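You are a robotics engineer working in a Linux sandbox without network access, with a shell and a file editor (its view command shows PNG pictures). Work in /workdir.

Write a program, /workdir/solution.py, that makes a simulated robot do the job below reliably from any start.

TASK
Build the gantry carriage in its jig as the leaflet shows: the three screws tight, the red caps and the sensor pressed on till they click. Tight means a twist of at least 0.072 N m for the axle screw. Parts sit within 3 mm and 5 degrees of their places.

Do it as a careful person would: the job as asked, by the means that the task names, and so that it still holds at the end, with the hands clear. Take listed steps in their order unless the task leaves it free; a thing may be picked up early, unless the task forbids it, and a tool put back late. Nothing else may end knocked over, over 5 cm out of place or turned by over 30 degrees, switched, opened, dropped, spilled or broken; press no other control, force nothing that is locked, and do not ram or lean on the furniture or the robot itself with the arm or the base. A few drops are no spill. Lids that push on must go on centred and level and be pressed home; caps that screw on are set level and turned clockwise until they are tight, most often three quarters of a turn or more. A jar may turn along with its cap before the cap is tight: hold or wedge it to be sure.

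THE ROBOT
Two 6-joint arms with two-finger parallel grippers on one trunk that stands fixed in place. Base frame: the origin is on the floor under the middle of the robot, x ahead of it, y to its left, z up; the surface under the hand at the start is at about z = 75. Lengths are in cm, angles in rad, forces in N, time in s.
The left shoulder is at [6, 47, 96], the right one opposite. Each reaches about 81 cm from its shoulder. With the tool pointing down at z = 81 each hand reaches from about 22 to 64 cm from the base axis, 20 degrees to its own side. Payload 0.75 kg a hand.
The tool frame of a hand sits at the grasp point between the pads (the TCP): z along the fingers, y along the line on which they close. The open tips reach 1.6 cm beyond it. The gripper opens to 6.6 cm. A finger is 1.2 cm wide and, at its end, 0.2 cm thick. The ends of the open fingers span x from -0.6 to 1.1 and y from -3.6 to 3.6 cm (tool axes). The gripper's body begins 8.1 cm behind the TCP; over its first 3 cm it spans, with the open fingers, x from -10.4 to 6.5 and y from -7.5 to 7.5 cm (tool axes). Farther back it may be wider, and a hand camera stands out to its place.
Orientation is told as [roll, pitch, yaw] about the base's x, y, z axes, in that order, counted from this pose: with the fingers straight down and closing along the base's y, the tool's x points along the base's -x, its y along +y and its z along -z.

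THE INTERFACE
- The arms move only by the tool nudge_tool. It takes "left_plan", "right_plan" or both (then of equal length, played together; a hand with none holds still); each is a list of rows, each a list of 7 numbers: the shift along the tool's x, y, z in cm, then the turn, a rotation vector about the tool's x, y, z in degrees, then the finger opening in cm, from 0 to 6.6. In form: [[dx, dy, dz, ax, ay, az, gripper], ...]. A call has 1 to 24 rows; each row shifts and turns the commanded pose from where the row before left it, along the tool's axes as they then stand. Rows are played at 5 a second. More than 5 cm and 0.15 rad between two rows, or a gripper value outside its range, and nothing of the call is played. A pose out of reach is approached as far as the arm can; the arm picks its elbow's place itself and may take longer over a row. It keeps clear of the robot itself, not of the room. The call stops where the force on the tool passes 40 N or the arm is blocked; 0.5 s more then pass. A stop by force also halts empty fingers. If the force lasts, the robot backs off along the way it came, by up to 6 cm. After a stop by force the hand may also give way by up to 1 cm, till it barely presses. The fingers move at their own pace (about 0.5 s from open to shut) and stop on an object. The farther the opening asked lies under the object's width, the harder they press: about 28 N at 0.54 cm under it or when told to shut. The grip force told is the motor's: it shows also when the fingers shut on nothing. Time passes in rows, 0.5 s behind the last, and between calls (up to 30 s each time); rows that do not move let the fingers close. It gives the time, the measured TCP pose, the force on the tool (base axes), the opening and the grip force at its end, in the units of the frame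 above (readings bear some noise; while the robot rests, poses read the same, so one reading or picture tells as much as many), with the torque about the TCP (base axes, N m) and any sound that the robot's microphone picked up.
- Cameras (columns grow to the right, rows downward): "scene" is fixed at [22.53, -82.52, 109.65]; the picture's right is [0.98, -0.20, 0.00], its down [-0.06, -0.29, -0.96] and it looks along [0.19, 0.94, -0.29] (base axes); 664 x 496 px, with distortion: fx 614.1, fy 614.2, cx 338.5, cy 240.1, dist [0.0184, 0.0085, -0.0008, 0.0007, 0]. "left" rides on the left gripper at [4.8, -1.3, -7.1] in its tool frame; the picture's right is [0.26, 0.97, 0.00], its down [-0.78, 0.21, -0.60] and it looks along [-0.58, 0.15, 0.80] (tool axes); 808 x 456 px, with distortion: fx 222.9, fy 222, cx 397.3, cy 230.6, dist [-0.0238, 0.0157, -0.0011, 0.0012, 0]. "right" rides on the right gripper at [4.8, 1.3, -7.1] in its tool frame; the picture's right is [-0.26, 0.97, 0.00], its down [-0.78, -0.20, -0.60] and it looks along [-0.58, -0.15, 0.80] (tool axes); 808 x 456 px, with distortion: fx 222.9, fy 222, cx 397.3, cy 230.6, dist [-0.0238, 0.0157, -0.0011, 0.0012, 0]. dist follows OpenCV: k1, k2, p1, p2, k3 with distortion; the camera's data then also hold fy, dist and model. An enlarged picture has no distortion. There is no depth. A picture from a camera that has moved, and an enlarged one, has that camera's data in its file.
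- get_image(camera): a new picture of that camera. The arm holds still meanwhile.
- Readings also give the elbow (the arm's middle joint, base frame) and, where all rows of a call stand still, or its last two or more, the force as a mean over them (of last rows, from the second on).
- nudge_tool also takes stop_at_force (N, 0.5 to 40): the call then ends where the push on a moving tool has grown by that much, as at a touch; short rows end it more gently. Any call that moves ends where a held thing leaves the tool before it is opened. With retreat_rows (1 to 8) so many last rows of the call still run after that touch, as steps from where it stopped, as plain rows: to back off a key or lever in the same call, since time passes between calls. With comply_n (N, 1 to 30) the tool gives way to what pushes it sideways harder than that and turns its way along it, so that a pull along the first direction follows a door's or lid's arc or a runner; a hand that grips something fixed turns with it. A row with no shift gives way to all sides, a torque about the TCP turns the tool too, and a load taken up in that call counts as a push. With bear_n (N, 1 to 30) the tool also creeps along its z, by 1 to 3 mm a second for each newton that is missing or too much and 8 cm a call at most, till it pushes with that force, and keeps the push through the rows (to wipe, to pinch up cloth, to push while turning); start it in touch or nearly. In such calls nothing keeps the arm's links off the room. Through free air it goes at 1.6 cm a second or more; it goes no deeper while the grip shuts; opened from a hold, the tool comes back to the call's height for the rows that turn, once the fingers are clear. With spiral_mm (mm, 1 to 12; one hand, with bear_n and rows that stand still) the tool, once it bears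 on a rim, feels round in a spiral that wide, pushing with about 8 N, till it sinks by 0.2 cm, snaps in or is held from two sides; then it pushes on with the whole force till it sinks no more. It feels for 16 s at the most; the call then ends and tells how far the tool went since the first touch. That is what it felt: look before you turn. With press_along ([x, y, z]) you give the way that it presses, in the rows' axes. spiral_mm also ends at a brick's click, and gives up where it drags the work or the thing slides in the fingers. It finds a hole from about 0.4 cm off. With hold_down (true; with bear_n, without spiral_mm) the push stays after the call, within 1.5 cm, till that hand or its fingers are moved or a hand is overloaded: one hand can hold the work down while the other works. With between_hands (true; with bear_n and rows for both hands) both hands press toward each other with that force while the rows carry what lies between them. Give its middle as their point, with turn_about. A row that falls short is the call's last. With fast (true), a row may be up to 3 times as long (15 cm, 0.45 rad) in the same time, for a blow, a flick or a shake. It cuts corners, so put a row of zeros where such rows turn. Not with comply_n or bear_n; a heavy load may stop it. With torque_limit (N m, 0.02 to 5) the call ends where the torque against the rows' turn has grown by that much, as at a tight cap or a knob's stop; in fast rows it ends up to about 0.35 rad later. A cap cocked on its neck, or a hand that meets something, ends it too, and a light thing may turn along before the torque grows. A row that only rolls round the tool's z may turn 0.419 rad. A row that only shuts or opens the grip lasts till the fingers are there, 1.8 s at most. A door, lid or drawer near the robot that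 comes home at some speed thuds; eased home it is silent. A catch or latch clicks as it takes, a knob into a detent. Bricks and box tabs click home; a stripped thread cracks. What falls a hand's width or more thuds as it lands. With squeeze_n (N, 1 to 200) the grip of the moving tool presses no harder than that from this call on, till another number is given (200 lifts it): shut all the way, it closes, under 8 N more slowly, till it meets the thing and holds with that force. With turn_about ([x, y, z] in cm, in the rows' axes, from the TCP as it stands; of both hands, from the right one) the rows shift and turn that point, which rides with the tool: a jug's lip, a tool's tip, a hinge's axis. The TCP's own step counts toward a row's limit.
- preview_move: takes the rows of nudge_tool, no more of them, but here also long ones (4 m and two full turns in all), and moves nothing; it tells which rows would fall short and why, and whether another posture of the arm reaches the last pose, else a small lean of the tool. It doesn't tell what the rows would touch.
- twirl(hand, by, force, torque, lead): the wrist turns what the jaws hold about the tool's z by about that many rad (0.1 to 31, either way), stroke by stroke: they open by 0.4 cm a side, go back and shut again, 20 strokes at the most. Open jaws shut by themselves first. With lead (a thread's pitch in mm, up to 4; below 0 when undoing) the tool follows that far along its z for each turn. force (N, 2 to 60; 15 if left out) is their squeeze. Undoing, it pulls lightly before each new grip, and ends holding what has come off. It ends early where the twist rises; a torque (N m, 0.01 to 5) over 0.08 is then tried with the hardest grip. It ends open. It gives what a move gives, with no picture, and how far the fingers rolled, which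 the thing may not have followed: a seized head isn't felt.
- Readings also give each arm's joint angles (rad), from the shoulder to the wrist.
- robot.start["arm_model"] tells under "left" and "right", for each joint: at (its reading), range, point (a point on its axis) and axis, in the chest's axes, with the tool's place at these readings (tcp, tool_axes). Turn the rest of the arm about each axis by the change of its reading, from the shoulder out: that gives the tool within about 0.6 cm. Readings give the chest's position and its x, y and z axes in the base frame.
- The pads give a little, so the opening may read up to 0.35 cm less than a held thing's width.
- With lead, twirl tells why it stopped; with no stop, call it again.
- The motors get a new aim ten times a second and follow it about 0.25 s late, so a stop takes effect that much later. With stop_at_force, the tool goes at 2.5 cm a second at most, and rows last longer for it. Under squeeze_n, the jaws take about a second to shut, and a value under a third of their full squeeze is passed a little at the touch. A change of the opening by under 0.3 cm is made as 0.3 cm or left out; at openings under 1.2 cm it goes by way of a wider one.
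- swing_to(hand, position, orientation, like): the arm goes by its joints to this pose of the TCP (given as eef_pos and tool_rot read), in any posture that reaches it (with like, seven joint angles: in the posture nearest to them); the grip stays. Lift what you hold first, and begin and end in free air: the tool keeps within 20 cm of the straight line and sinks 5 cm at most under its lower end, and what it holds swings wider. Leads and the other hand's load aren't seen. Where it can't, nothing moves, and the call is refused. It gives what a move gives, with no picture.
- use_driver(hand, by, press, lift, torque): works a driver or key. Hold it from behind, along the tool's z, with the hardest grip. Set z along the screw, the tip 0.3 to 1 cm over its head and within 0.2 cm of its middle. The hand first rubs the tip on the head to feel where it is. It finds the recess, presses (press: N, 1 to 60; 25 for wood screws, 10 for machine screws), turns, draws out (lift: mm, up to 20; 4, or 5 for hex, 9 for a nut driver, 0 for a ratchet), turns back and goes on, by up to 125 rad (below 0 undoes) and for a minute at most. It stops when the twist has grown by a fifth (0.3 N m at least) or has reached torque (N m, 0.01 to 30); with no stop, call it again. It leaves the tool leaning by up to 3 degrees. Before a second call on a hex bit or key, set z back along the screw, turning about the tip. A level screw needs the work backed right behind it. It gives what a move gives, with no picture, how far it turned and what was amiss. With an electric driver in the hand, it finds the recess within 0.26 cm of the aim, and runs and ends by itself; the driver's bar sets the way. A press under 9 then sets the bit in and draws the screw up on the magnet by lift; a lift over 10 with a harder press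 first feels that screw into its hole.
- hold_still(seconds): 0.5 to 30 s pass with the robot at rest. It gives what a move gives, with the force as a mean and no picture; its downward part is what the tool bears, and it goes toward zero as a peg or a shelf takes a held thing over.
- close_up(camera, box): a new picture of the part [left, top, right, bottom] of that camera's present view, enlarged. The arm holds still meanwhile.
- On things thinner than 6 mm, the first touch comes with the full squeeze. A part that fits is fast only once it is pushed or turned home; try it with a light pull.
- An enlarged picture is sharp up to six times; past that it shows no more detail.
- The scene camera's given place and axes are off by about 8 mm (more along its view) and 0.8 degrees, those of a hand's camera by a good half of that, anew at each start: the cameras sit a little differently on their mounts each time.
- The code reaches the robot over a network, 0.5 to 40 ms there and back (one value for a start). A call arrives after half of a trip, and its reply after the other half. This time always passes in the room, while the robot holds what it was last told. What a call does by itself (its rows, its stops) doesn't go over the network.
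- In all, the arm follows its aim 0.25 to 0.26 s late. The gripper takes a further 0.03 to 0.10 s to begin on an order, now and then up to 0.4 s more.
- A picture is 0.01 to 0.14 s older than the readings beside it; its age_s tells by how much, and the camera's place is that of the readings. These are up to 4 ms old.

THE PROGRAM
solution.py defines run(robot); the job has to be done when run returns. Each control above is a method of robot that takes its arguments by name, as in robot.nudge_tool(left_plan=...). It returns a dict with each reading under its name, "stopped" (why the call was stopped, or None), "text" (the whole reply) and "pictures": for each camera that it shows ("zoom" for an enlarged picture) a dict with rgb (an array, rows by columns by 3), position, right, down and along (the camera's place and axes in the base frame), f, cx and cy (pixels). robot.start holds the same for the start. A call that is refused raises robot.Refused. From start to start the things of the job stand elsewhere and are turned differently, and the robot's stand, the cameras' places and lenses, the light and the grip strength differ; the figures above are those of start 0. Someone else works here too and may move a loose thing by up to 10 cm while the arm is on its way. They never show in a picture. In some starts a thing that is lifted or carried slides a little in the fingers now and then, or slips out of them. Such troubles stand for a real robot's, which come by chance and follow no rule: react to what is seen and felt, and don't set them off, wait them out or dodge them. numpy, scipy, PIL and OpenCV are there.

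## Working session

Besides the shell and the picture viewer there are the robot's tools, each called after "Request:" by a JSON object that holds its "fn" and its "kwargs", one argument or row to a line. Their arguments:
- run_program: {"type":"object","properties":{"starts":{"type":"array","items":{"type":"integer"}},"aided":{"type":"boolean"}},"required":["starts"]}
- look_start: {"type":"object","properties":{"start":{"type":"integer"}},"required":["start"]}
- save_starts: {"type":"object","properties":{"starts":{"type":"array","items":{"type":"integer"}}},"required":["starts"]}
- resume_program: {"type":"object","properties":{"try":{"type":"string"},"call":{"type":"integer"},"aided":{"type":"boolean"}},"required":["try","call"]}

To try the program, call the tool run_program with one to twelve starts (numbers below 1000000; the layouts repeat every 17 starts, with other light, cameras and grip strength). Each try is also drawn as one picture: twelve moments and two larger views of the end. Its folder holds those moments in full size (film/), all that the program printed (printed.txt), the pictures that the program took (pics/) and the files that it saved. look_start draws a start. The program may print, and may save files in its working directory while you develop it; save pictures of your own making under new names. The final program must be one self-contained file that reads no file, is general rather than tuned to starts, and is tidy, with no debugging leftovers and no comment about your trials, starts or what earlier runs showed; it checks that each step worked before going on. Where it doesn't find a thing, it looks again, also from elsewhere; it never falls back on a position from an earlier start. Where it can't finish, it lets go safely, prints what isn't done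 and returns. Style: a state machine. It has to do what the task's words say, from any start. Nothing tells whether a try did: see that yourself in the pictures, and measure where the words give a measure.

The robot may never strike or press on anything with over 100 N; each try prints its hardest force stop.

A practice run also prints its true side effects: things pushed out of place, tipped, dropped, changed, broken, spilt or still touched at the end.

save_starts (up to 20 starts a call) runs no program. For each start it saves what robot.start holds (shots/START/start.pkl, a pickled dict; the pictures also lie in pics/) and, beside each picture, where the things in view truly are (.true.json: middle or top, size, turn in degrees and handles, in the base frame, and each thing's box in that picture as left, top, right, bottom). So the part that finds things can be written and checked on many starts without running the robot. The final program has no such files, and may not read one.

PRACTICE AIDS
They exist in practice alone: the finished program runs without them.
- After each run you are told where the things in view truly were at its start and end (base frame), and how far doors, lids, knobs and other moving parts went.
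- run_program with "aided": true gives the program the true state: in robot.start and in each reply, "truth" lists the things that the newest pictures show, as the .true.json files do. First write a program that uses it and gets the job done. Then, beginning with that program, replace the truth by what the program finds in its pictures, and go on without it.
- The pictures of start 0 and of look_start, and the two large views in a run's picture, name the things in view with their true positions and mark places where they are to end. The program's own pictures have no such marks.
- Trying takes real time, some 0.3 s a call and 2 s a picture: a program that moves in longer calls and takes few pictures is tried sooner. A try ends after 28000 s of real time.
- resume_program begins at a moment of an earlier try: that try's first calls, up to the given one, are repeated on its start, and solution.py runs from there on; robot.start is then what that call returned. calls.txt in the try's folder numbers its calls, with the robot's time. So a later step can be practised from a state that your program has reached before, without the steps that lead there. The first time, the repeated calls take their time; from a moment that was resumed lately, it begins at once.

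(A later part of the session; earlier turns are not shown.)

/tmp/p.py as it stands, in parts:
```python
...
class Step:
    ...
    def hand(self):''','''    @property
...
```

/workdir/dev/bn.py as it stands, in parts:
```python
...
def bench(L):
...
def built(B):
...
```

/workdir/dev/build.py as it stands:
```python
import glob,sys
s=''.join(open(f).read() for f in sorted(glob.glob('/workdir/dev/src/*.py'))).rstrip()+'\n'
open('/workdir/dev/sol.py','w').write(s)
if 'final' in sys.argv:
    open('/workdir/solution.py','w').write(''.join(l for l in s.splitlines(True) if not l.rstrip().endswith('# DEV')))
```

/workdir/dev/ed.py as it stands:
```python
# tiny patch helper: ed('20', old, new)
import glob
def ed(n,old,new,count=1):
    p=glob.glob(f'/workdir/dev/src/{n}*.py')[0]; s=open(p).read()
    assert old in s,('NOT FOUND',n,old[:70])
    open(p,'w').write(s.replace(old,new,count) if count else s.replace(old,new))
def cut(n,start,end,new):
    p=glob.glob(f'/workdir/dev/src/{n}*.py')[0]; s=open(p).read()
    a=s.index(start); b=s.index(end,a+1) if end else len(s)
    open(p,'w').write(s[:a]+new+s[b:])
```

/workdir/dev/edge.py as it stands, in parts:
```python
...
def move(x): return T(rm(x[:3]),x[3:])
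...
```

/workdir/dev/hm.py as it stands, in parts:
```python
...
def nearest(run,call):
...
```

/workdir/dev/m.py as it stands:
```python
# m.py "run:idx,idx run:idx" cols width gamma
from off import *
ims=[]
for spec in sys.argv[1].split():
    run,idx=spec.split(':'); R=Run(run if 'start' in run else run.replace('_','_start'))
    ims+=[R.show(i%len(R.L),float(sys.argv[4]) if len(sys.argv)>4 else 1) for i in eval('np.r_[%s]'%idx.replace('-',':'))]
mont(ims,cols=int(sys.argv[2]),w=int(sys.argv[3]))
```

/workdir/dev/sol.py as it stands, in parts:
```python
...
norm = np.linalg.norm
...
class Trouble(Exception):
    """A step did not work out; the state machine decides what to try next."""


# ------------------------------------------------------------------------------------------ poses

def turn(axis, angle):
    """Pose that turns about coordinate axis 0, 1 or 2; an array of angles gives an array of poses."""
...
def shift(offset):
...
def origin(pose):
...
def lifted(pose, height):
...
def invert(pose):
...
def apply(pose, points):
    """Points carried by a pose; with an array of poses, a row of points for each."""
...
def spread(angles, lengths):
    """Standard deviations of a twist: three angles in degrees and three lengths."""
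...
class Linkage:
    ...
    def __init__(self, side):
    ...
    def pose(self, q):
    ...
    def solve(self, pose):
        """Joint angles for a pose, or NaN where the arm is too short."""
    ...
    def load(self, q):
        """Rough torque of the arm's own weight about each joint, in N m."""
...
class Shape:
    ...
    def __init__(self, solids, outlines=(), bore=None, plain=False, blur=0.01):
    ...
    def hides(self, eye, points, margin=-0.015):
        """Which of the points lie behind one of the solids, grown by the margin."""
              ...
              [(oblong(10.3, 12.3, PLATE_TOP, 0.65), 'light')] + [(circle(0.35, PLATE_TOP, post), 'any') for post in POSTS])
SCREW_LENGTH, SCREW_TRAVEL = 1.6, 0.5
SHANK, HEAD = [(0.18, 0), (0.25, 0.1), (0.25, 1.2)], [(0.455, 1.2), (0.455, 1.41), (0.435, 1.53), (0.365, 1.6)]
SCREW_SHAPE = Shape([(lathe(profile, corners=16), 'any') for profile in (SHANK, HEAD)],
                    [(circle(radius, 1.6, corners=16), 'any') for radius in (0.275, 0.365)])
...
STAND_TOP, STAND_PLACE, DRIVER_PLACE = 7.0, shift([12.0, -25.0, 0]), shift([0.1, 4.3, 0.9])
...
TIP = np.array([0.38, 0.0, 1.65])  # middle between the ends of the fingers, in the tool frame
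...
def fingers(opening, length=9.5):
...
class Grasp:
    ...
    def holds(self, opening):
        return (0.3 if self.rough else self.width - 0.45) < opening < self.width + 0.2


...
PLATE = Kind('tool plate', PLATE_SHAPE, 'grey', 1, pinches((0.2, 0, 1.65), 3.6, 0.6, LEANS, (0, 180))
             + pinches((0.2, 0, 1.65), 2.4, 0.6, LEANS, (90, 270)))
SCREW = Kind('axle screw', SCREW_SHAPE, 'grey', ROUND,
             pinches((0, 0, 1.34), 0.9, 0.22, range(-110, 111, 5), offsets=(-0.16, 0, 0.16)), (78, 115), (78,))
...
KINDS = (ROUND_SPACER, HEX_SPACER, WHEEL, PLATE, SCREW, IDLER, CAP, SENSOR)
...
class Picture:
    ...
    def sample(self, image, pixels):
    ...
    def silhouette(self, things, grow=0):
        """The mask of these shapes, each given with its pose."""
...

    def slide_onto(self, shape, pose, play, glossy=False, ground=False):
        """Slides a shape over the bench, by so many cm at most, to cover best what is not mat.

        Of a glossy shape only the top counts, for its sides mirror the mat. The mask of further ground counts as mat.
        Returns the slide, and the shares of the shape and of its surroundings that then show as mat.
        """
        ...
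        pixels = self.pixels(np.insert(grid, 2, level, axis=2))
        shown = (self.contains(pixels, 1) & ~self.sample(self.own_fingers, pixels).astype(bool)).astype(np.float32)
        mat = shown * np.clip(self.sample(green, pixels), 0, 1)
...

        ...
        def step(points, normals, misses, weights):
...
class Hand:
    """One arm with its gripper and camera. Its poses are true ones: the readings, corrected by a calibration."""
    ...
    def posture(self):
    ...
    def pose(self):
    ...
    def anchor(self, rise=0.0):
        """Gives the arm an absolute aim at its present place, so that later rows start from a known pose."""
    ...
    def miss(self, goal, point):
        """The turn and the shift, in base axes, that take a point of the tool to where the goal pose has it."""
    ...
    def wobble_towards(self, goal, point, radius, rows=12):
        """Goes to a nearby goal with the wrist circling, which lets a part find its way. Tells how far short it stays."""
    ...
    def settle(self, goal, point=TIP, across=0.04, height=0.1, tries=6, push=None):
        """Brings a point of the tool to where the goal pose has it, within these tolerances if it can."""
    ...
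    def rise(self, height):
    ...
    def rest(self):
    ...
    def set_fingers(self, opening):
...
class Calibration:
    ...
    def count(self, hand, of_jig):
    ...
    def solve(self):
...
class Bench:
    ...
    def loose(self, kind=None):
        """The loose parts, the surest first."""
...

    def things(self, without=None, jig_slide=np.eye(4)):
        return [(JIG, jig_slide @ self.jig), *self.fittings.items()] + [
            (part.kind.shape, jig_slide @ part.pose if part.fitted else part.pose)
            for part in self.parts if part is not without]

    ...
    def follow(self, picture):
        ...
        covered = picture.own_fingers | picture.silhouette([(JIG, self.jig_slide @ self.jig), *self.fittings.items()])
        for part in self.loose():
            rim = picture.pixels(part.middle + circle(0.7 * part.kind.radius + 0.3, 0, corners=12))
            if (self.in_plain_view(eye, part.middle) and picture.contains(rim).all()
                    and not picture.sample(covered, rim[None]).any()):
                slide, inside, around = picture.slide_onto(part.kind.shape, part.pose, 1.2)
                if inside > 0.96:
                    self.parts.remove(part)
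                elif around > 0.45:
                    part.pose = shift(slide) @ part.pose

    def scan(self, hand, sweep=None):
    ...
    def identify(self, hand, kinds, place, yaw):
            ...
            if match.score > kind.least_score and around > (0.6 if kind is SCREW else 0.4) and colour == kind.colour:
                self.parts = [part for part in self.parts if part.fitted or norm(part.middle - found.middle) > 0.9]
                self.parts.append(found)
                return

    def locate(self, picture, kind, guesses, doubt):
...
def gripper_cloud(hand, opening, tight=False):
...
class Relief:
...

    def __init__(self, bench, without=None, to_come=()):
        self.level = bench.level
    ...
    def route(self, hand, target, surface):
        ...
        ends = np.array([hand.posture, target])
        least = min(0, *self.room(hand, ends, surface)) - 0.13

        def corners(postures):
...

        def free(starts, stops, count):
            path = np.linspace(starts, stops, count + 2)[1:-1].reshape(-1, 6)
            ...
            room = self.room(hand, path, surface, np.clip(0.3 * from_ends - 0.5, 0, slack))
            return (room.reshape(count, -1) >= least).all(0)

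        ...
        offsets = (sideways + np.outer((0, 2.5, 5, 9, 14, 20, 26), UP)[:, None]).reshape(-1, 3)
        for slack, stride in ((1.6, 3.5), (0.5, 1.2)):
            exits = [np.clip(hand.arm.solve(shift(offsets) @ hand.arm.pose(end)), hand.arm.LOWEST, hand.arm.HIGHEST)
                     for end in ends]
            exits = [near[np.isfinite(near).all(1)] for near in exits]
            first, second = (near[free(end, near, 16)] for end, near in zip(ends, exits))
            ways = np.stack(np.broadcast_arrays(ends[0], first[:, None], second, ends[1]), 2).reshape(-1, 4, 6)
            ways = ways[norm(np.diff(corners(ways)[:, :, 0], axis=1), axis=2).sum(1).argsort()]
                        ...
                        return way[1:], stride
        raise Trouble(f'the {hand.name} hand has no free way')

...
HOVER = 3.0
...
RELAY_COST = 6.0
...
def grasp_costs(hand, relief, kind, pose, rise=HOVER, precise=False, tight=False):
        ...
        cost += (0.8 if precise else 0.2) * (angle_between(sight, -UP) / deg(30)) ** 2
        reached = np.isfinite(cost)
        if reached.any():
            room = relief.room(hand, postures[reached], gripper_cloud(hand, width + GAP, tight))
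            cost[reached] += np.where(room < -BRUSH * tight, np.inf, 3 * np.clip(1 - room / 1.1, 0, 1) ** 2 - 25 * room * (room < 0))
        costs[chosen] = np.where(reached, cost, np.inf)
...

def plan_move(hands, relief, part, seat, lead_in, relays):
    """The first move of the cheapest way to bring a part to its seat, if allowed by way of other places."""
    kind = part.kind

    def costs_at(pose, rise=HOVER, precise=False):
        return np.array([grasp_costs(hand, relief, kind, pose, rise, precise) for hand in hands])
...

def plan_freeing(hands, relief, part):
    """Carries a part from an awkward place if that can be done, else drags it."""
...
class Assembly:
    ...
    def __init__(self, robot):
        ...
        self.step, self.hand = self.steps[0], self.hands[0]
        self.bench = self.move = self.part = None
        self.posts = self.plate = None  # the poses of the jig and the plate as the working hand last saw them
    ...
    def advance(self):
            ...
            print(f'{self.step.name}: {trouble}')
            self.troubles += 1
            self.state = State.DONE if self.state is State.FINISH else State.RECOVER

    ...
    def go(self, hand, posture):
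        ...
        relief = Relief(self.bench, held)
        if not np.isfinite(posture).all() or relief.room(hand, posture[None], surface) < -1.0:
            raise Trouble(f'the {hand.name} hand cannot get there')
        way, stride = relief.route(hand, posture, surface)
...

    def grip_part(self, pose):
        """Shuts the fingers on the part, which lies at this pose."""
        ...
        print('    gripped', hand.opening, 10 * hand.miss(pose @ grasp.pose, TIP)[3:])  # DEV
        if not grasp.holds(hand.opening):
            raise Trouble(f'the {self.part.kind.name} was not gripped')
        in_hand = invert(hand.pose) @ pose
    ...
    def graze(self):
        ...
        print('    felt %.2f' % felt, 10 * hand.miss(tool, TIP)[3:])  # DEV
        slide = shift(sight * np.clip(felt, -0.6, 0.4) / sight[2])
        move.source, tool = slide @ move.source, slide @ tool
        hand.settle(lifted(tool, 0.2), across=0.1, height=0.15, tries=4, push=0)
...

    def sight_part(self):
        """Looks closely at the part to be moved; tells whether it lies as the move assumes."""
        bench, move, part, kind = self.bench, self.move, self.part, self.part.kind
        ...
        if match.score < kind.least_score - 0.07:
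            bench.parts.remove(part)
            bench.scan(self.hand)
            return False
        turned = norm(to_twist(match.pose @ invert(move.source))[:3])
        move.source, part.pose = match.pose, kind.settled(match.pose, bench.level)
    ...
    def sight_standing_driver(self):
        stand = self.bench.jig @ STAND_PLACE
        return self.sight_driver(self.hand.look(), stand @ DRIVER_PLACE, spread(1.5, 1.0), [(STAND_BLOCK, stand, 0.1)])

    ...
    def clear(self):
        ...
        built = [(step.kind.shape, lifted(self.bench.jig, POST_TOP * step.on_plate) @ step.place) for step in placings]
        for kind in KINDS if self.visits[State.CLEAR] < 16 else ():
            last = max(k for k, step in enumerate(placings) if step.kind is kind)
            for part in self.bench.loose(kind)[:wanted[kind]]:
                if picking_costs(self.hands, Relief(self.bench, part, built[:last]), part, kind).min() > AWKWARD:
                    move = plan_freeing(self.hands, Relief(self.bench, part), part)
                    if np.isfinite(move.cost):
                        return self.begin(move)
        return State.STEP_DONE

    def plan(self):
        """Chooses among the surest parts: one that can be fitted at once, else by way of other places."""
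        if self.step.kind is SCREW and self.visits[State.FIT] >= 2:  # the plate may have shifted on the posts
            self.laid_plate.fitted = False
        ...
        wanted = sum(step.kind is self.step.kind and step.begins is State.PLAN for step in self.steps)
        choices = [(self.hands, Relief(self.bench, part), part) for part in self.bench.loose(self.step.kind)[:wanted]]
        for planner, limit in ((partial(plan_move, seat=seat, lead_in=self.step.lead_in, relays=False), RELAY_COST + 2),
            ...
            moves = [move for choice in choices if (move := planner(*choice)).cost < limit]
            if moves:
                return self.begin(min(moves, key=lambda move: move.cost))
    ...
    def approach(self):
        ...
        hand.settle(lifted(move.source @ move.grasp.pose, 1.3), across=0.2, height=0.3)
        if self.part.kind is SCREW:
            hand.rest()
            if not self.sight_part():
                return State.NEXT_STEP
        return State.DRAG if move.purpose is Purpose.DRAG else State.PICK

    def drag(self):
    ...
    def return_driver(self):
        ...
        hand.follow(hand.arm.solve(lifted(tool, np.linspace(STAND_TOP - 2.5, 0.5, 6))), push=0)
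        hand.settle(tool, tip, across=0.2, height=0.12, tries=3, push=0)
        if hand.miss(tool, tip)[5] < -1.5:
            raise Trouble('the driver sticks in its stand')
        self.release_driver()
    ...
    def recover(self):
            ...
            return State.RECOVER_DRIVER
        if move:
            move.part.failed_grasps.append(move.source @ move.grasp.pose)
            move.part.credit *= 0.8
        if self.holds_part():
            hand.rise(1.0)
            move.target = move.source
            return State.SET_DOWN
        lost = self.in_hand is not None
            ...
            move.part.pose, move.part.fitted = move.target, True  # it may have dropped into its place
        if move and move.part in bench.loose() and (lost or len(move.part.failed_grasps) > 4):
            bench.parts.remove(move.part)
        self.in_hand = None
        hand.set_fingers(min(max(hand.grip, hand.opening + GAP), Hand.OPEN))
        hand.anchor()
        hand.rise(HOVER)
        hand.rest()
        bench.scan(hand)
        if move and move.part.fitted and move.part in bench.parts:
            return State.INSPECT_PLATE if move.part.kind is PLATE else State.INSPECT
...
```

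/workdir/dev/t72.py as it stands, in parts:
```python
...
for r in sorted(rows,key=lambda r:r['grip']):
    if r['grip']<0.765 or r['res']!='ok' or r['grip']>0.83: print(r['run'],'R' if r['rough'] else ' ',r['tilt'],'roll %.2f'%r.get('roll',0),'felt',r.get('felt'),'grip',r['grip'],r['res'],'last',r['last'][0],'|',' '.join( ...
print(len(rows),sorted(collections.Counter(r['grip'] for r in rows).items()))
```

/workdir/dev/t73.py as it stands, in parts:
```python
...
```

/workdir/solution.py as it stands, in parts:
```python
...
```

View /workdir/v/b.png

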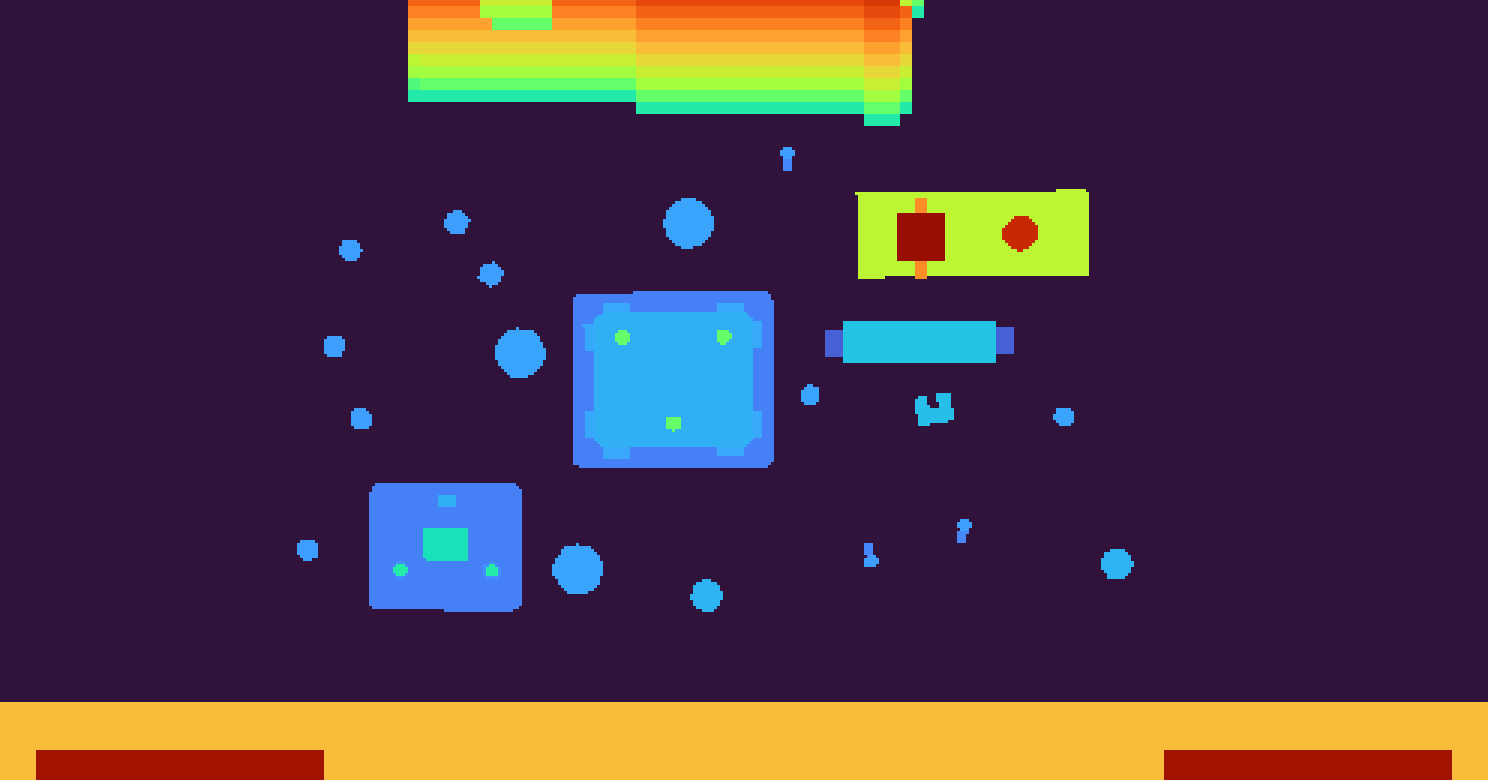

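```bash
cd /workdir/dev; cat > p25.py <<'EOF'
from ed import *
ed('10','''    """A step did not work out; the state machine decides what to try next."""
''','''    """A step did not work out; the state machine decides what to try next."""


class NoWay(Trouble):
    """A hand cannot go where it should, and has stayed where it was."""
''')
ed('25','return (0.3 if self.rough else','return (0.12 if self.rough else')
# routes: ways out by the joints, and a last resort with less room
ed('65','''        least = min(0, *self.room(hand, ends, surface)) - 0.13
''','''        room_at_ends = min(0, *self.room(hand, ends, surface))
''')
ed('65','return (room.reshape(count, -1) >= least).all(0)','return (room.reshape(count, -1) >= room_at_ends - squeeze).all(0)')
ed('65','''        for slack, stride in ((1.6, 3.5), (0.5, 1.2)):
            exits = [np.clip(hand.arm.solve(shift(offsets) @ hand.arm.pose(end)), hand.arm.LOWEST, hand.arm.HIGHEST)
                     for end in ends]
            exits = [near[np.isfinite(near).all(1)] for near in exits]
''','''        swings = np.array([(waist, -shoulder, 0, 0, 0, 0) for waist in (0, -0.1, 0.1) for shoulder in (0.1, 0.25, 0.5)])
        exits = [np.clip(np.vstack([hand.arm.solve(shift(offsets) @ hand.arm.pose(end)), end + swings]),
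                         hand.arm.LOWEST, hand.arm.HIGHEST) for end in ends]
        exits = [near[np.isfinite(near).all(1)] for near in exits]
        for slack, squeeze, stride in ((1.6, 0.13, 3.5), (0.5, 0.13, 1.2), (0.0, 0.55, 0.8)):
''')
ed('65',"raise Trouble(f'the {hand.name} hand has no free way')","raise NoWay(f'the {hand.name} hand has no free way')")
ed('90',"raise Trouble(f'the {hand.name} hand cannot get there')","raise NoWay(f'the {hand.name} hand cannot get there')")
ed('90','self.bench = self.move = self.part = None','self.bench = self.move = self.part = self.trouble = None')
ed('90','            self.troubles += 1\n','            self.trouble, self.troubles = trouble, self.troubles + 1\n')
ed('90','''        hand.set_fingers(min(max(hand.grip, hand.opening + GAP), Hand.OPEN))
        hand.anchor()
        hand.rise(HOVER)
        hand.rest()
        bench.scan(hand)
''','''        if not isinstance(self.trouble, NoWay):
            hand.set_fingers(min(max(hand.grip, hand.opening + GAP), Hand.OPEN))
            hand.anchor()
            hand.rise(HOVER)
            hand.rest()
            bench.scan(hand)
''')
# grips
ed('90','''        if not grasp.holds(hand.opening):
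''','''        if not grasp.holds(hand.opening) or (self.part.kind is SCREW and RIM_ONLY[0] < hand.opening < RIM_ONLY[1]):
''')
ed('20','SCREW_LENGTH, SCREW_TRAVEL = 1.6, 0.5\n','SCREW_LENGTH, SCREW_TRAVEL = 1.6, 0.5\nRIM_ONLY = (0.45, 0.725)  # openings at which the fingers have caught only the rim of its head\n')
ed('90','''        slide = shift(sight * np.clip(felt, -0.6, 0.4) / sight[2])
''','''        if felt > 0.5:
            raise Trouble('the fingertips are held up above the mat')
        slide = shift(sight * np.clip(felt, -0.6, 0.4) / sight[2])
''')
# the driver
ed('90','''        hand.settle(tool, tip, across=0.2, height=0.12, tries=3, push=0)
        if hand.miss(tool, tip)[5] < -1.5:
''','''        any(hand.wobble_towards(tool, TIP, radius, rows=7) < 0.2 for radius in (0.02, 0.1, 0.15))
        if hand.miss(tool, tip)[5] < -1.5:
''')
ed('90','stand @ DRIVER_PLACE, spread(1.5, 1.0),','stand @ DRIVER_PLACE, spread((1.5, 1.5, 10), 1.0),')
# sightings of a loose part
ed('90','''    def sight_part(self):
        """Looks closely at the part to be moved; tells whether it lies as the move assumes."""''','''    def sight_part(self, seen_before=False):
        """Looks closely at the part to be moved; tells whether it lies as the move assumes."""''')
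ed('90','''            bench.parts.remove(part)
            bench.scan(self.hand)
            return False
''','''            if not seen_before:
                self.doubt_part(0.6)
                bench.scan(self.hand)
            return seen_before
''')
ed('90','''        if self.part.kind is SCREW:
            hand.rest()
            if not self.sight_part():
                return State.NEXT_STEP
        return State.DRAG if move.purpose is Purpose.DRAG else State.PICK
''','''        if move.purpose is Purpose.DRAG:
            return State.DRAG
        if self.part.kind is SCREW:
            hand.rest()
            if not self.sight_part(seen_before=True):
                return State.NEXT_STEP
        return State.PICK
''')
ed('90','''    def grip_part(self, pose):''','''    def doubt_part(self, factor):
        """Notes that the move has failed, and forgets its part when little credit is left."""
        part = self.move.part
        part.failed_grasps.append(self.move.source @ self.move.grasp.pose)
        part.credit *= factor
        if part.credit < 0.3 and part in self.bench.loose() and not self.holds_part():
            self.bench.parts.remove(part)

    def grip_part(self, pose):''')
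ed('90','''        if move:
            move.part.failed_grasps.append(move.source @ move.grasp.pose)
            move.part.credit *= 0.8
        if self.holds_part():
            hand.rise(1.0)
''','''        if self.holds_part():
            self.doubt_part(1)
            hand.rise(1.0)
''')
ed('90','''        if move and move.part in bench.loose() and (lost or len(move.part.failed_grasps) > 4):
            bench.parts.remove(move.part)
''','''        elif move:
            self.doubt_part(0 if lost else 0.8)
''')
ed('90',' and part in self.bench.loose() and not self.holds_part():',' and part in self.bench.loose():')
# rivals at one place
ed('60','''                self.parts = [part for part in self.parts if part.fitted or norm(part.middle - found.middle) > 0.9]
                self.parts.append(found)
                return
''','''                rivals = [part for part in self.loose() if norm(part.middle - found.middle) < 0.9]
                if all(part.kind is kind or part.credit < found.credit for part in rivals):
                    self.parts = [part for part in self.parts if part not in rivals] + [found]
                return
''')
EOF
python3 p25.py; python3 build.py
cat > t82.py <<'EOF'
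from hm import *
from builtins import print
A=load('063_start220',nearest('063_start220',562)); h=A.hands[1]; rel=Relief(A.bench); S=gripper_cloud(h,max(h.grip,h.opening))
print(origin(h.pose),np.degrees(h.posture),rel.room(h,h.posture[None],S))
t=time.time(); way,stride=rel.route(h,parked(h),S); print(origin(h.arm.pose(way)),stride,time.time()-t)
EOF
python3 t82.py
```

```text
[63.16 -3.66 86.87] [ 40.81  55.84  49.69 -27.81  29.19  19.87] [-0.2]
[[ 63.16  -3.66  95.87]
 [ 29.   -45.   103.  ]
 [ 29.   -45.   103.  ]] 0.8 0.2265605926513672
```

```bash
cd /workdir/dev; grep -v "step \[" ../runs/063_start191/log.txt | cut -c1-200 | awk '/^CLEAR/{p=1} p' | head -40
```

```text
CLEAR call 142 t 150.2 w 179 
    move left axle screw RELAY rough 14.7 [44.42 -4.25 75.26] [41.14 35.65 75.26] tilts [38, 38]
APPROACH call 142 t 150.2 w 184 
      way [[29.0, 45.0, 103.0], [45.0, -4.0, 80.0], [45.0, -4.0, 80.0]] 3.5
      pic #58
      pic #59
    identify round spacer 0.00 0.51 [ 45.45 -14.42  75.54] grey
    edges 0.21 [ 0.6   2.59 -0.93]
    identify axle screw 0.40 0.25 [ 46.27 -13.83  75.43] grey
      pic #60
      pic #61
    identify round spacer 0.13 0.51 [46.71 -7.25 75.54] grey
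    edges 0.30 [ 0.04 -1.97 -2.38]
    identify axle screw 0.35 0.60 [47.14 -6.78 75.43] grey
      pic #62
    edges 0.33 [-1.43 -0.7  -3.62]
    located 0.54 [ -3.56 -11.65   0.  ]
    edges 0.30 [0.89 1.9  1.87]
      pic #63
      pic #64
    identify round spacer 0.00 0.51 [ 45.45 -14.42  75.54] grey
    edges 0.19 [1.71 6.33 2.38]
    identify axle screw 0.40 0.25 [ 46.27 -13.85  75.43] grey
      pic #65
    identify round spacer 0.00 0.51 [ 45.42 -10.56  75.54] grey
    edges 0.16 [-0.09 -0.92 -1.66]
    identify axle screw 0.40 0.25 [ 46.23 -10.18  75.43] grey
      pic #66
    identify round spacer 0.15 0.51 [46.71 -7.25 75.54] grey
    edges 0.34 [-0.14 -2.15 -3.43]
    identify axle screw 0.34 0.60 [47.14 -6.81 75.43] grey
      pic #67
NEXT_STEP call 154 t 159.1 w 202 
CLEAR call 154 t 159.1 w 202 
SEARCH call 154 t 159.1 w 202 
      way [[45.0, -5.0, 80.0], [29.0, 45.0, 103.0], [29.0, 45.0, 103.0]] 3.5
      way [[29.0, -45.0, 103.0], [29.0, -45.0, 103.0], [29.0, -45.0, 103.0]] 3.5
      pic #68
      pic #69
      pic #70
```

```bash
cd /workdir/dev; python3 m.py "063_191:58,62,88,100" 2 900; python3 t73.py 063_start191 44.4,-4.2 4 100 420 | cut -c1-200
```

```text
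142 APPROACH [('round spacer', [44.32, -5.77], 0.87), ('axle screw', [44.85, -4.91], 0.73)]
154 SEARCH [('round spacer', [44.32, -5.77], 0.87)]
237 SEARCH [('axle screw', [44.81, -4.96], 0.72), ('axle screw', [43.7, -5.61], 0.5)]
333 APPROACH [('axle screw', [44.81, -5.04], 0.72), ('axle screw', [43.77, -5.75], 0.5)]
342 PICK [('axle screw', [44.98, -4.8], 0.72), ('axle screw', [43.77, -5.75], 0.5)]
362 APPROACH [('axle screw', [44.98, -4.8], 0.57), ('axle screw', [43.77, -5.75], 0.5), ('axle screw', [45.57, -3.84], 0.69)]
370 PICK [('axle screw', [45.75, -3.6], 0.57), ('axle screw', [45.51, -3.68], 0.69)]
391 APPROACH [('axle screw', [45.75, -3.6], 0.57)]
```

View /workdir/v/a.png

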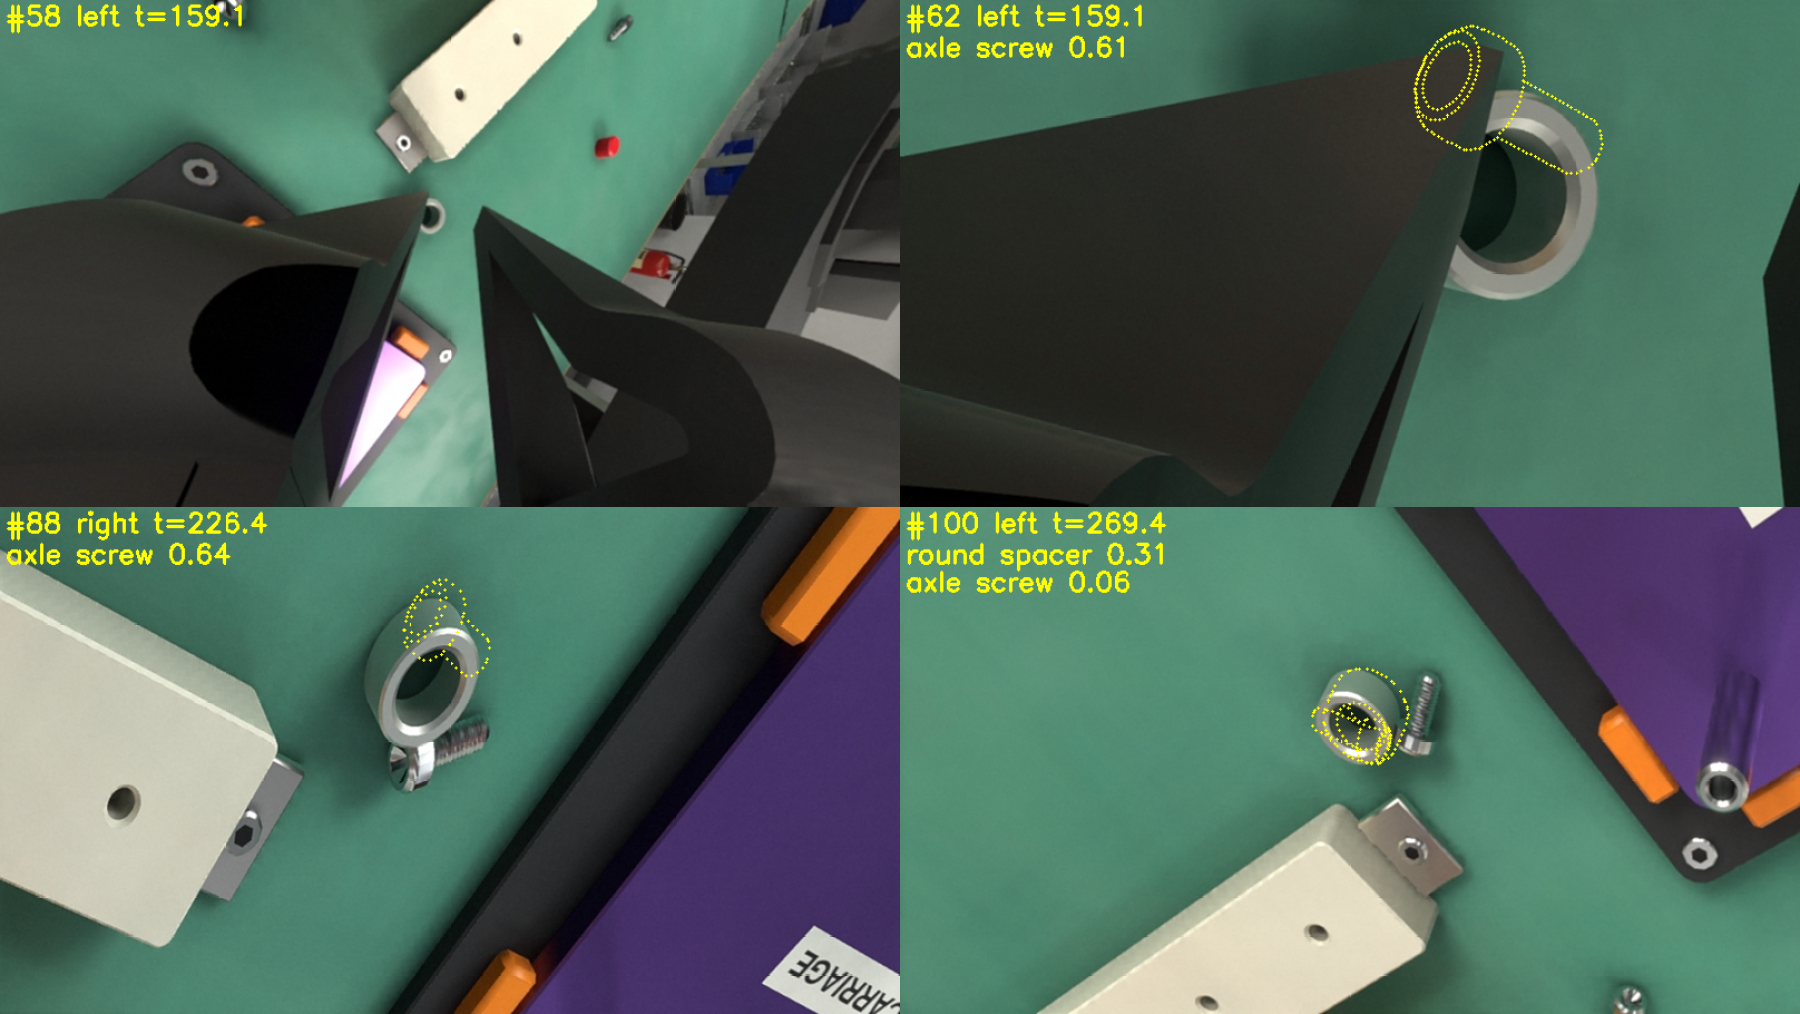

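```bash
cd /workdir/dev; cat > p26.py <<'EOF'
from ed import *
ed('65','def free(starts, stops, count):','def free(starts, stops, count, squeeze=0.13):')
ed('65','''            first, second = (near[free(end, near, 16)] for end, near in zip(ends, exits))
''','''            first, second = exits[0][free(ends[0], exits[0], 16, squeeze_out)], exits[1][free(ends[1], exits[1], 16)]
''')
ed('65','for slack, squeeze, stride in ((1.6, 0.13, 3.5), (0.5, 0.13, 1.2), (0.0, 0.55, 0.8)):','for slack, squeeze_out, stride in ((1.6, 0.13, 3.5), (0.5, 0.13, 1.2), (0.2, 0.6, 1.0)):')
# parts that are gone by then
ed('60','def things(self, without=None, jig_slide=np.eye(4)):','def things(self, without=(), jig_slide=np.eye(4)):')
ed('60','for part in self.parts if part is not without]','for part in self.parts if part not in without]')
ed('65','def __init__(self, bench, without=None, to_come=()):','def __init__(self, bench, *without, to_come=()):')
cut('90','        for kind in KINDS if self.visits[State.CLEAR] < 16 else ():','    def plan(self):','''        for kind in KINDS if self.visits[State.CLEAR] < 16 else ():
            turns = [k for k, step in enumerate(placings) if step.kind is kind]
            gone = [part for part in self.bench.loose() if all(step.kind is not part.kind for step in placings[turns[0]:])]
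            for part in self.bench.loose(kind)[:wanted[kind]]:
                relief = Relief(self.bench, part, *gone, to_come=built[:turns[-1]])
                if picking_costs(self.hands, relief, part, kind).min() > AWKWARD:
                    move = plan_freeing(self.hands, self.bench, part)
                    if np.isfinite(move.cost):
                        return self.begin(move)
        return State.STEP_DONE

''')
cut('90','        choices = [(self.hands, Relief(self.bench, part), part)','            if moves:','''        fitting = partial(plan_move, seat=seat, lead_in=self.step.lead_in)
        for planner, limit in ((partial(fitting, relays=False), RELAY_COST + 2), (partial(fitting, relays=True), np.inf),
                               (plan_freeing, np.inf)):
            moves = [move for part in self.bench.loose(self.step.kind)[:wanted]
                     if (move := planner(self.hands, self.bench, part)).cost < limit]
''')
ed('70','''def plan_move(hands, relief, part, seat, lead_in, relays):''','''def plan_move(hands, bench, part, seat, lead_in, relays):''')
ed('70','''    kind = part.kind

    def costs_at''','''    kind, relief = part.kind, Relief(bench, part)

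    def costs_at''')
cut('70','def plan_freeing(hands, relief, part):','# ------------------------------------------------------' if False else None,'''def plan_freeing(hands, bench, part):
    """Carries a part from an awkward place, or first a smaller obstacle beside it. Failing that, drags it."""
    cluster = [other for other in bench.loose() if other is part or other.kind is not PLATE
               and norm(other.middle - part.middle) < other.kind.radius + part.kind.radius + 0.3]
    move = min((plan_clearing(hands, Relief(bench, other), other) for other in cluster), key=lambda move: move.cost)
    if move.cost > 2 * DRAG_COST:
        return min(move, plan_dragging(hands, Relief(bench, part), part), key=lambda move: move.cost)
    return move


''')
# fingers that hide the part
ed('70','''        reached = np.isfinite(cost)
        if reached.any():
            room = relief.room(hand, postures[reached], gripper_cloud(hand, width + GAP, tight))
''','''        if not precise:
            below = (invert(lifted(tool, rise)) @ np.r_[apply(pose, kind.middle), 1])[:, :3]
            cost += 3 * fingers(width + GAP).hides(origin(hand.nominal_mount), below, 0.05)
        reached = np.isfinite(cost)
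        if reached.any():
            room = relief.room(hand, postures[reached], gripper_cloud(hand, width + GAP, tight))
''')
# neighbours do not attract each other
ed('30','def slide_onto(self, shape, pose, play, glossy=False, ground=False):','def slide_onto(self, shape, pose, play, glossy=False, ground=False, hidden=False):')
ed('30','''        Of a glossy shape only the top counts, for its sides mirror the mat. The mask of further ground counts as mat.
''','''        Of a glossy shape only the top counts, for its sides mirror the mat. The mask of further ground counts as mat,
        and that of what is hidden does not count.
''')
ed('30','self.sample(self.own_fingers, pixels).astype(bool)','self.sample(self.own_fingers | hidden, pixels).astype(bool)')
ed('60','''        for part in self.loose():
            rim =''','''        followed = []
        for part in sorted(self.loose(), key=lambda part: part.kind is SCREW):
            rim =''')
ed('60','''picture.slide_onto(part.kind.shape, part.pose, 1.2)
                if inside > 0.96:
                    self.parts.remove(part)
                elif around > 0.45:
                    part.pose = shift(slide) @ part.pose
''','''picture.slide_onto(part.kind.shape, part.pose, 1.2, hidden=picture.silhouette(followed))
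                if inside > 0.96:
                    self.parts.remove(part)
                elif around > 0.45:
                    part.pose = shift(slide) @ part.pose
                    followed.append((part.kind.shape, part.pose))
''')
EOF
python3 p26.py; grep -n "Relief(\|things(" src/*.py | cut -c1-170; tail -c 900 src/70_plan.py; head -c 300 src/80_survey.py; python3 build.py; python3 t82.py
cat > t83.py <<'EOF'
from hm import *
from builtins import print
import sol,sys
sol.print=print
for spec in sys.argv[1:]:
    run,call=spec.split(':'); run=run.replace('_','_start'); A=load(run,nearest(run,int(call))); t=time.time()
    print(run,A.state.name); s=A.clear() if A.step.begins is State.CLEAR else A.plan(); print(s,'%.0fs'%(time.time()-t))
    if A.move: T=A.move.source@A.move.grasp.pose; print('   roll %.2f'%T[2,1],np.degrees(A.move.hand.arm.solve(T)).round(),A.move.grasp.width)
EOF
for s in 191 220 203 186 196 184 180 189 193; do python3 t83.py 063_$s:$(grep -m1 "^CLEAR" ../runs/063_start$s/log.txt | cut -d' ' -f3); grep -m1 "    move" ../runs/063_start$s/log.txt; done
```

```text
src/60_bench.py:67:    def things(self, without=(), jig_slide=np.eye(4)):
src/60_bench.py:74:        return picture.screens() + [(shape, pose, 0.03) for shape, pose in self.things() if shape is not without]
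src/60_bench.py:107:        known = picture.silhouette(self.things(jig_slide=self.jig_slide), 2)
src/60_bench.py:116:        self.carving.add(picture, picture.silhouette(self.things(jig_slide=self.jig_slide), 4))
src/60_bench.py:121:        unknown = ~picture.silhouette(self.things(jig_slide=self.jig_slide) + picture.screens())
src/60_bench.py:157:        (_, jig), *things = self.things(jig_slide=self.jig_slide)
src/65_room.py:37:        heights = np.kron(np.vstack([robot, bench.carving.heights(bench.things())]), np.ones((4, 4)))
src/65_room.py:38:        solids = [apply(pose, solid) for shape, pose in (*bench.things(without), *to_come) for solid in shape.solids]
src/70_plan.py:89:    kind, relief = part.kind, Relief(bench, part)
src/70_plan.py:203:    move = min((plan_clearing(hands, Relief(bench, other), other) for other in cluster), key=lambda move: move.cost)
src/70_plan.py:205:        return min(move, plan_dragging(hands, Relief(bench, part), part), key=lambda move: move.cost)
src/90_assembly.py:56:        relief = Relief(self.bench, held)
src/90_assembly.py:286:                relief = Relief(self.bench, part, *gone, to_come=built[:turns[-1]])
src/90_assembly.py:415:        hand, opening, grasp = pressing_grasp(self.hands, Relief(self.bench, self.part), kind, self.part.pose)
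src/90_assembly.py:524:        attitude = driving_attitude(hand, Relief(self.bench, self.part), origin(self.support[1] @ head))
[reached] += 10 * np.clip(1 - relief.room(hand, postures[0, reached], gripper_cloud(hand, DRIVER.grasps[0].width)), 0, None)
    print('    attitude', np.arange(-60, -9, 5)[costs.argmin()], costs.min(), np.degrees(postures[0, costs.argmin()]))  # DEV
    return attitudes[costs.argmin()]


def plan_freeing(hands, bench, part):
    """Carries a part from an awkward place, or first a smaller obstacle beside it. Failing that, drags it."""
    cluster = [other for other in bench.loose() if other is part or other.kind is not PLATE
               and norm(other.middle - part.middle) < other.kind.radius + part.kind.radius + 0.3]
    move = min((plan_clearing(hands, Relief(bench, other), other) for other in cluster), key=lambda move: move.cost)
    if move.cost > 2 * DRAG_COST:
        return min(move, plan_dragging(hands, Relief(bench, part), part), key=lambda move: move.cost)
    return move


# ----------------------------------------------------------------------------------------- survey

SURVEY_HEIGHT = BENCH_TOP + 26
WORK_MIDDLE = np.array([42.0, 0.0, BENCH_TOP])
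# A view is given by the swing of the lean away from the arm's line, that lean and the hand's spin, in degrees.
JIG_VIEWS [63.16 -3.66 86.87] [ 40.81  55.84  49.69 -27.81  29.19  19.87] [-0.2]
[[ 63.16  -3.66  95.87]
 [ 29.   -38.   103.  ]
 [ 29.   -45.   103.  ]] 1.0 0.22813200950622559
063_start191 APPROACH
    move left idler cap RELAY rough 3.5 [57.16  1.44 75.04] [40.44 36.   75.04] tilts [33, 33]
State.APPROACH 4s
   roll 0.00 [ 39.  61.  52.  12.  35. 159.] 1.4
    move left axle screw RELAY rough 14.7 [44.42 -4.25 75.26] [41.14 35.65 75.26] tilts [38, 38]
063_start220 APPROACH
    move right axle screw RELAY rough 32.1 [62.56 -3.59 75.23] [37.63 -9.63 75.23] tilts [52, 52]
State.APPROACH 7s
   roll -0.41 [ 44.  68.  46. -56.  30.  42.] 1.0
    move right axle screw RELAY rough 32.1 [62.56 -3.59 75.23] [37.63 -9.63 75.23] tilts [52, 52]
063_start203 APPROACH
    move right axle screw RELAY rough 28.7 [62.45 -3.62 75.26] [37.63 -9.63 75.26] tilts [52, 52]
State.APPROACH 8s
   roll -0.41 [ 44.  68.  45. -55.  30.  40.] 1.0
    move right axle screw RELAY rough 28.7 [62.45 -3.62 75.26] [37.63 -9.63 75.26] tilts [52, 52]
063_start186 APPROACH
    move right axle screw RELAY rough 27.9 [62.25 -3.6  75.23] [37.61 -9.65 75.23] tilts [43, 43]
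State.APPROACH 7s
   roll -0.21 [ 41.  68.  41. -25.  32.  18.] 1.0
    move right axle screw RELAY rough 27.9 [62.25 -3.6  75.23] [37.61 -9.65 75.23] tilts [43, 43]
063_start196 APPROACH
    move right axle screw RELAY rough 5.6 [ 40.12 -25.84  75.31] [ 28.02 -23.76  75.31] tilts [30, 30]
State.APPROACH 3s
   roll 0.00 [ 48.  38.  99. -31.  61. -44.] 1.0
    move right axle screw RELAY rough 5.6 [ 40.12 -25.84  75.31] [ 28.02 -23.76  75.31] tilts [30, 30]
063_start184 APPROACH
    move right home sensor RELAY rough 5.3 [ 46.86 -19.21  75.82] [ 27.58 -21.14  75.82] tilts [24, 24]
State.APPROACH 4s
   roll 0.07 [ 45.  38.  97. -35.  41. -96.] 3.2
    move right home sensor RELAY rough 5.3 [ 46.86 -19.21  75.82] [ 27.58 -21.14  75.82] tilts [24, 24]
063_start180 APPROACH
    move right belt idler RELAY rough 3.2 [ 57.72 -32.73  75.05] [ 28.5  -30.86  75.05] tilts [10, 10]
State.APPROACH 4s
   roll 0.17 [11. 51. 65. 11. 64. -6.] 2.4
    move right belt idler RELAY rough 3.2 [ 57.72 -32.73  75.05] [ 28.5  -30.86  75.05] tilts [10, 10]
063_start189 APPROACH
    move left home sensor RELAY rough 5.3 [56.79  2.39 75.85] [38.88 25.02 75.85] tilts [31, 31]
State.APPROACH 4s
   roll 0.15 [  44.   63.   46.  -15.   42. -135.] 2.8
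    move left home sensor RELAY rough 5.3 [56.79  2.39 75.85] [38.88 25.02 75.85] tilts [31, 31]
063_start193 APPROACH
    move right axle screw RELAY rough 10.5 [62.32  0.26 75.23] [ 35.47 -26.47  75.23] tilts [45, 45]
State.APPROACH 3s
   roll -0.00 [ 43.  67.  45. -21.  25.  29.] 1.0
    move right axle screw RELAY rough 10.5 [62.32  0.26 75.23] [ 35.47 -26.47  75.23] tilts [45, 45]
```

```bash
cd /workdir/dev; grep -a -h -B1 "^RECOVER call" ../runs/05[5-9]*/log.txt ../runs/06*/log.txt | grep -a -v "^RECOVER\|^--" | sed 's/^[^:]*: //' | cut -c1-70 | sort | uniq -c | sort -rn; grep -a -H "leaves\|left the\|slip" ../runs/05[5-9]*/log.txt ../runs/06*/log.txt | cut -c9-260 | head -20
```

```text
     20 the axle screw was not gripped
     14 it found no way there; nothing moved
     11 the electric driver cannot be made out
     10 the right hand cannot get there
      7 the right hand has no free way
      5 the screw does not show in its hole
      3 the right arm was stopped: stopped in row 3 (right hand): the force on
      3 the right arm was stopped: it fell short
      2 the electric driver was not gripped
      1 the round spacer was not gripped
      1 the right arm was stopped: stopped in row 8 (right hand): the held thi
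      1 the right arm was stopped: stopped in row 4 (right hand): the held thi
      1 the right arm was stopped: stopped in row 4 (right hand): the force on
      1 the right arm was stopped: stopped in row 3 (right hand): the held thi
      1 the right arm was stopped: stopped in row 2 (right hand): the force on
      1 the left arm was stopped: stopped in row 7 (left hand): the held thing
      1 the left arm was stopped: stopped in row 4 (left hand): the held thing
      1 the left arm was stopped: stopped in row 16 (left hand): the force on 
      1 the left arm was stopped: stopped in row 12 (left hand): the held thin
      1 the left arm was stopped: stopped in row 10 (left hand): the force on 
      1 the clutch does not click
      1 the axle screw does not sit between the fingers
060_start160/log.txt:      !! 161 stopped in row 7 (left hand): the held thing left the tool; the comman []
060_start160/log.txt:tool plate: the left arm was stopped: stopped in row 7 (left hand): the held thing left the tool; the commanded pose is now the measured one
061_start175/log.txt:      !! 236 stopped in row 4 (left hand): the held thing left the tool; the comman []
061_start175/log.txt:guide wheel on the rear left post: the left arm was stopped: stopped in row 4 (left hand): the held thing left the tool; the commanded pose is now the measured one
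061_start176/log.txt:      !! 175 stopped in row 8 (right hand): the held thing left the tool; the comma []
061_start176/log.txt:laying the parts ready: the right arm was stopped: stopped in row 8 (right hand): the held thing left the tool; the commanded pose is now the measured one
061_start179/log.txt:      !! 195 stopped in row 4 (right hand): the held thing left the tool; the comma []
061_start179/log.txt:laying the parts ready: the right arm was stopped: stopped in row 4 (right hand): the held thing left the tool; the commanded pose is now the measured one
061_start179/log.txt:      !! 639 stopped in row 12 (left hand): the held thing left the tool; the comma []
061_start179/log.txt:axle screw in the front post: the left arm was stopped: stopped in row 12 (left hand): the held thing left the tool; the commanded pose is now the measured one
063_start196/log.txt:      !! 597 stopped in row 3 (right hand): the held thing left the tool; the comma []
063_start196/log.txt:axle screw in the front post: the right arm was stopped: stopped in row 3 (right hand): the held thing left the tool; the commanded pose is now the measured one
```

```bash
cd /workdir/dev; (timeout 500 python3 mock.py 4 3 9 > m1.txt 2>&1 &) ; timeout 500 python3 mock.py 16 0 > m2.txt 2>&1; sleep 45; cat m1.txt m2.txt | cut -c1-200; ./rs 0 0 False "LIMIT[0]=9000"; cp -r src src_bak_064
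```

```text
/workdir/dev/sol.py:844: UserWarning: Gimbal lock detected. Setting third angle to zero since it is not possible to uniquely determine all angles.
  self.read(self.robot.nudge_tool(**{self.name + '_plan': rows[first:first + 24]}))
/workdir/dev/sol.py:958: UserWarning: Gimbal lock detected. Setting third angle to zero since it is not possible to uniquely determine all angles.
  return Picture(self, self.robot.get_image(camera=self.name)['pictures'][self.name])
    move left idler cap RELAY rough 3.8 [57.71  1.21 75.1 ] [47.61 28.29 75.1 ] tilts [39, 39]
    move right axle screw RELAY  17.6 [54.14 -6.89 76.14] [ 38.45 -10.96  75.33] tilts [17, 27]
4 left 0 calls 692 42s {'SET_DOWN': 3}
    move right round spacer RELAY rough 5.2 [56.07 -5.45 75.  ] [ 33.28 -36.    75.  ] tilts [37, 37]
    move right guide wheel DRAG rough 21.9 [61.22 -7.27 75.  ] [56.98 -3.03 75.  ] tilts [54, 54]
laying the parts ready: the right hand cannot get there
    move right guide wheel DRAG rough 23.4 [61.22 -7.27 75.  ] [56.98 -3.03 75.  ] tilts [39, 39]
    move right idler cap RELAY rough 3.1 [ 51.16 -10.07  75.  ] [ 28.5  -23.14  75.  ] tilts [12, 12]
3 left 0 calls 717 62s {'SET_DOWN': 3, 'RECOVER': 1, 'DRAG': 1}
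    move right axle screw RELAY rough 5.4 [47.28 -3.11 76.07] [ 27.78 -23.08  76.07] tilts [18, 18]
    move right axle screw RELAY rough 5.3 [ 40.08 -25.84  75.26] [ 35.57 -36.78  75.26] tilts [45, 45]
9 left 0 calls 750 43s {'SET_DOWN': 5}
/workdir/dev/sol.py:844: UserWarning: Gimbal lock detected. Setting third angle to zero since it is not possible to uniquely determine all angles.
  self.read(self.robot.nudge_tool(**{self.name + '_plan': rows[first:first + 24]}))
/workdir/dev/sol.py:958: UserWarning: Gimbal lock detected. Setting third angle to zero since it is not possible to uniquely determine all angles.
  return Picture(self, self.robot.get_image(camera=self.name)['pictures'][self.name])
    move right axle screw RELAY rough 32.2 [62.42 -3.54 75.22] [ 35.65 -24.93  75.22] tilts [52, 52]
    move right home sensor RELAY  16.6 [ 41.32 -16.14  75.78] [ 35.13 -17.06  75.78] tilts [10, 10]
16 left 0 calls 762 54s {'SET_DOWN': 5}
    move left home sensor RELAY  16.4 [27.49  7.79 75.86] [48.55 26.25 75.86] tilts [10, 10]
0 left 0 calls 748 48s {'SET_DOWN': 5}
```

```bash
cd /workdir/dev; python3 - <<'EOF'
from ed import *
ed('90','relief.room(hand, posture[None], surface) < -1.0:','relief.room(hand, posture[None], surface) < -0.65 - BRUSH:')
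EOF
./rs 0 0 False "LIMIT[0]=9000"; rm -rf src_bak_064; cp -r src src_bak_064; cat ../solution.py
```

```text
import sys; sys.path.insert(0,'/workdir/dev')
from dbg import *
def pre(A): LIMIT[0]=9000
def run(robot): drive(robot,None,until=lambda A:False,pre=pre)
```

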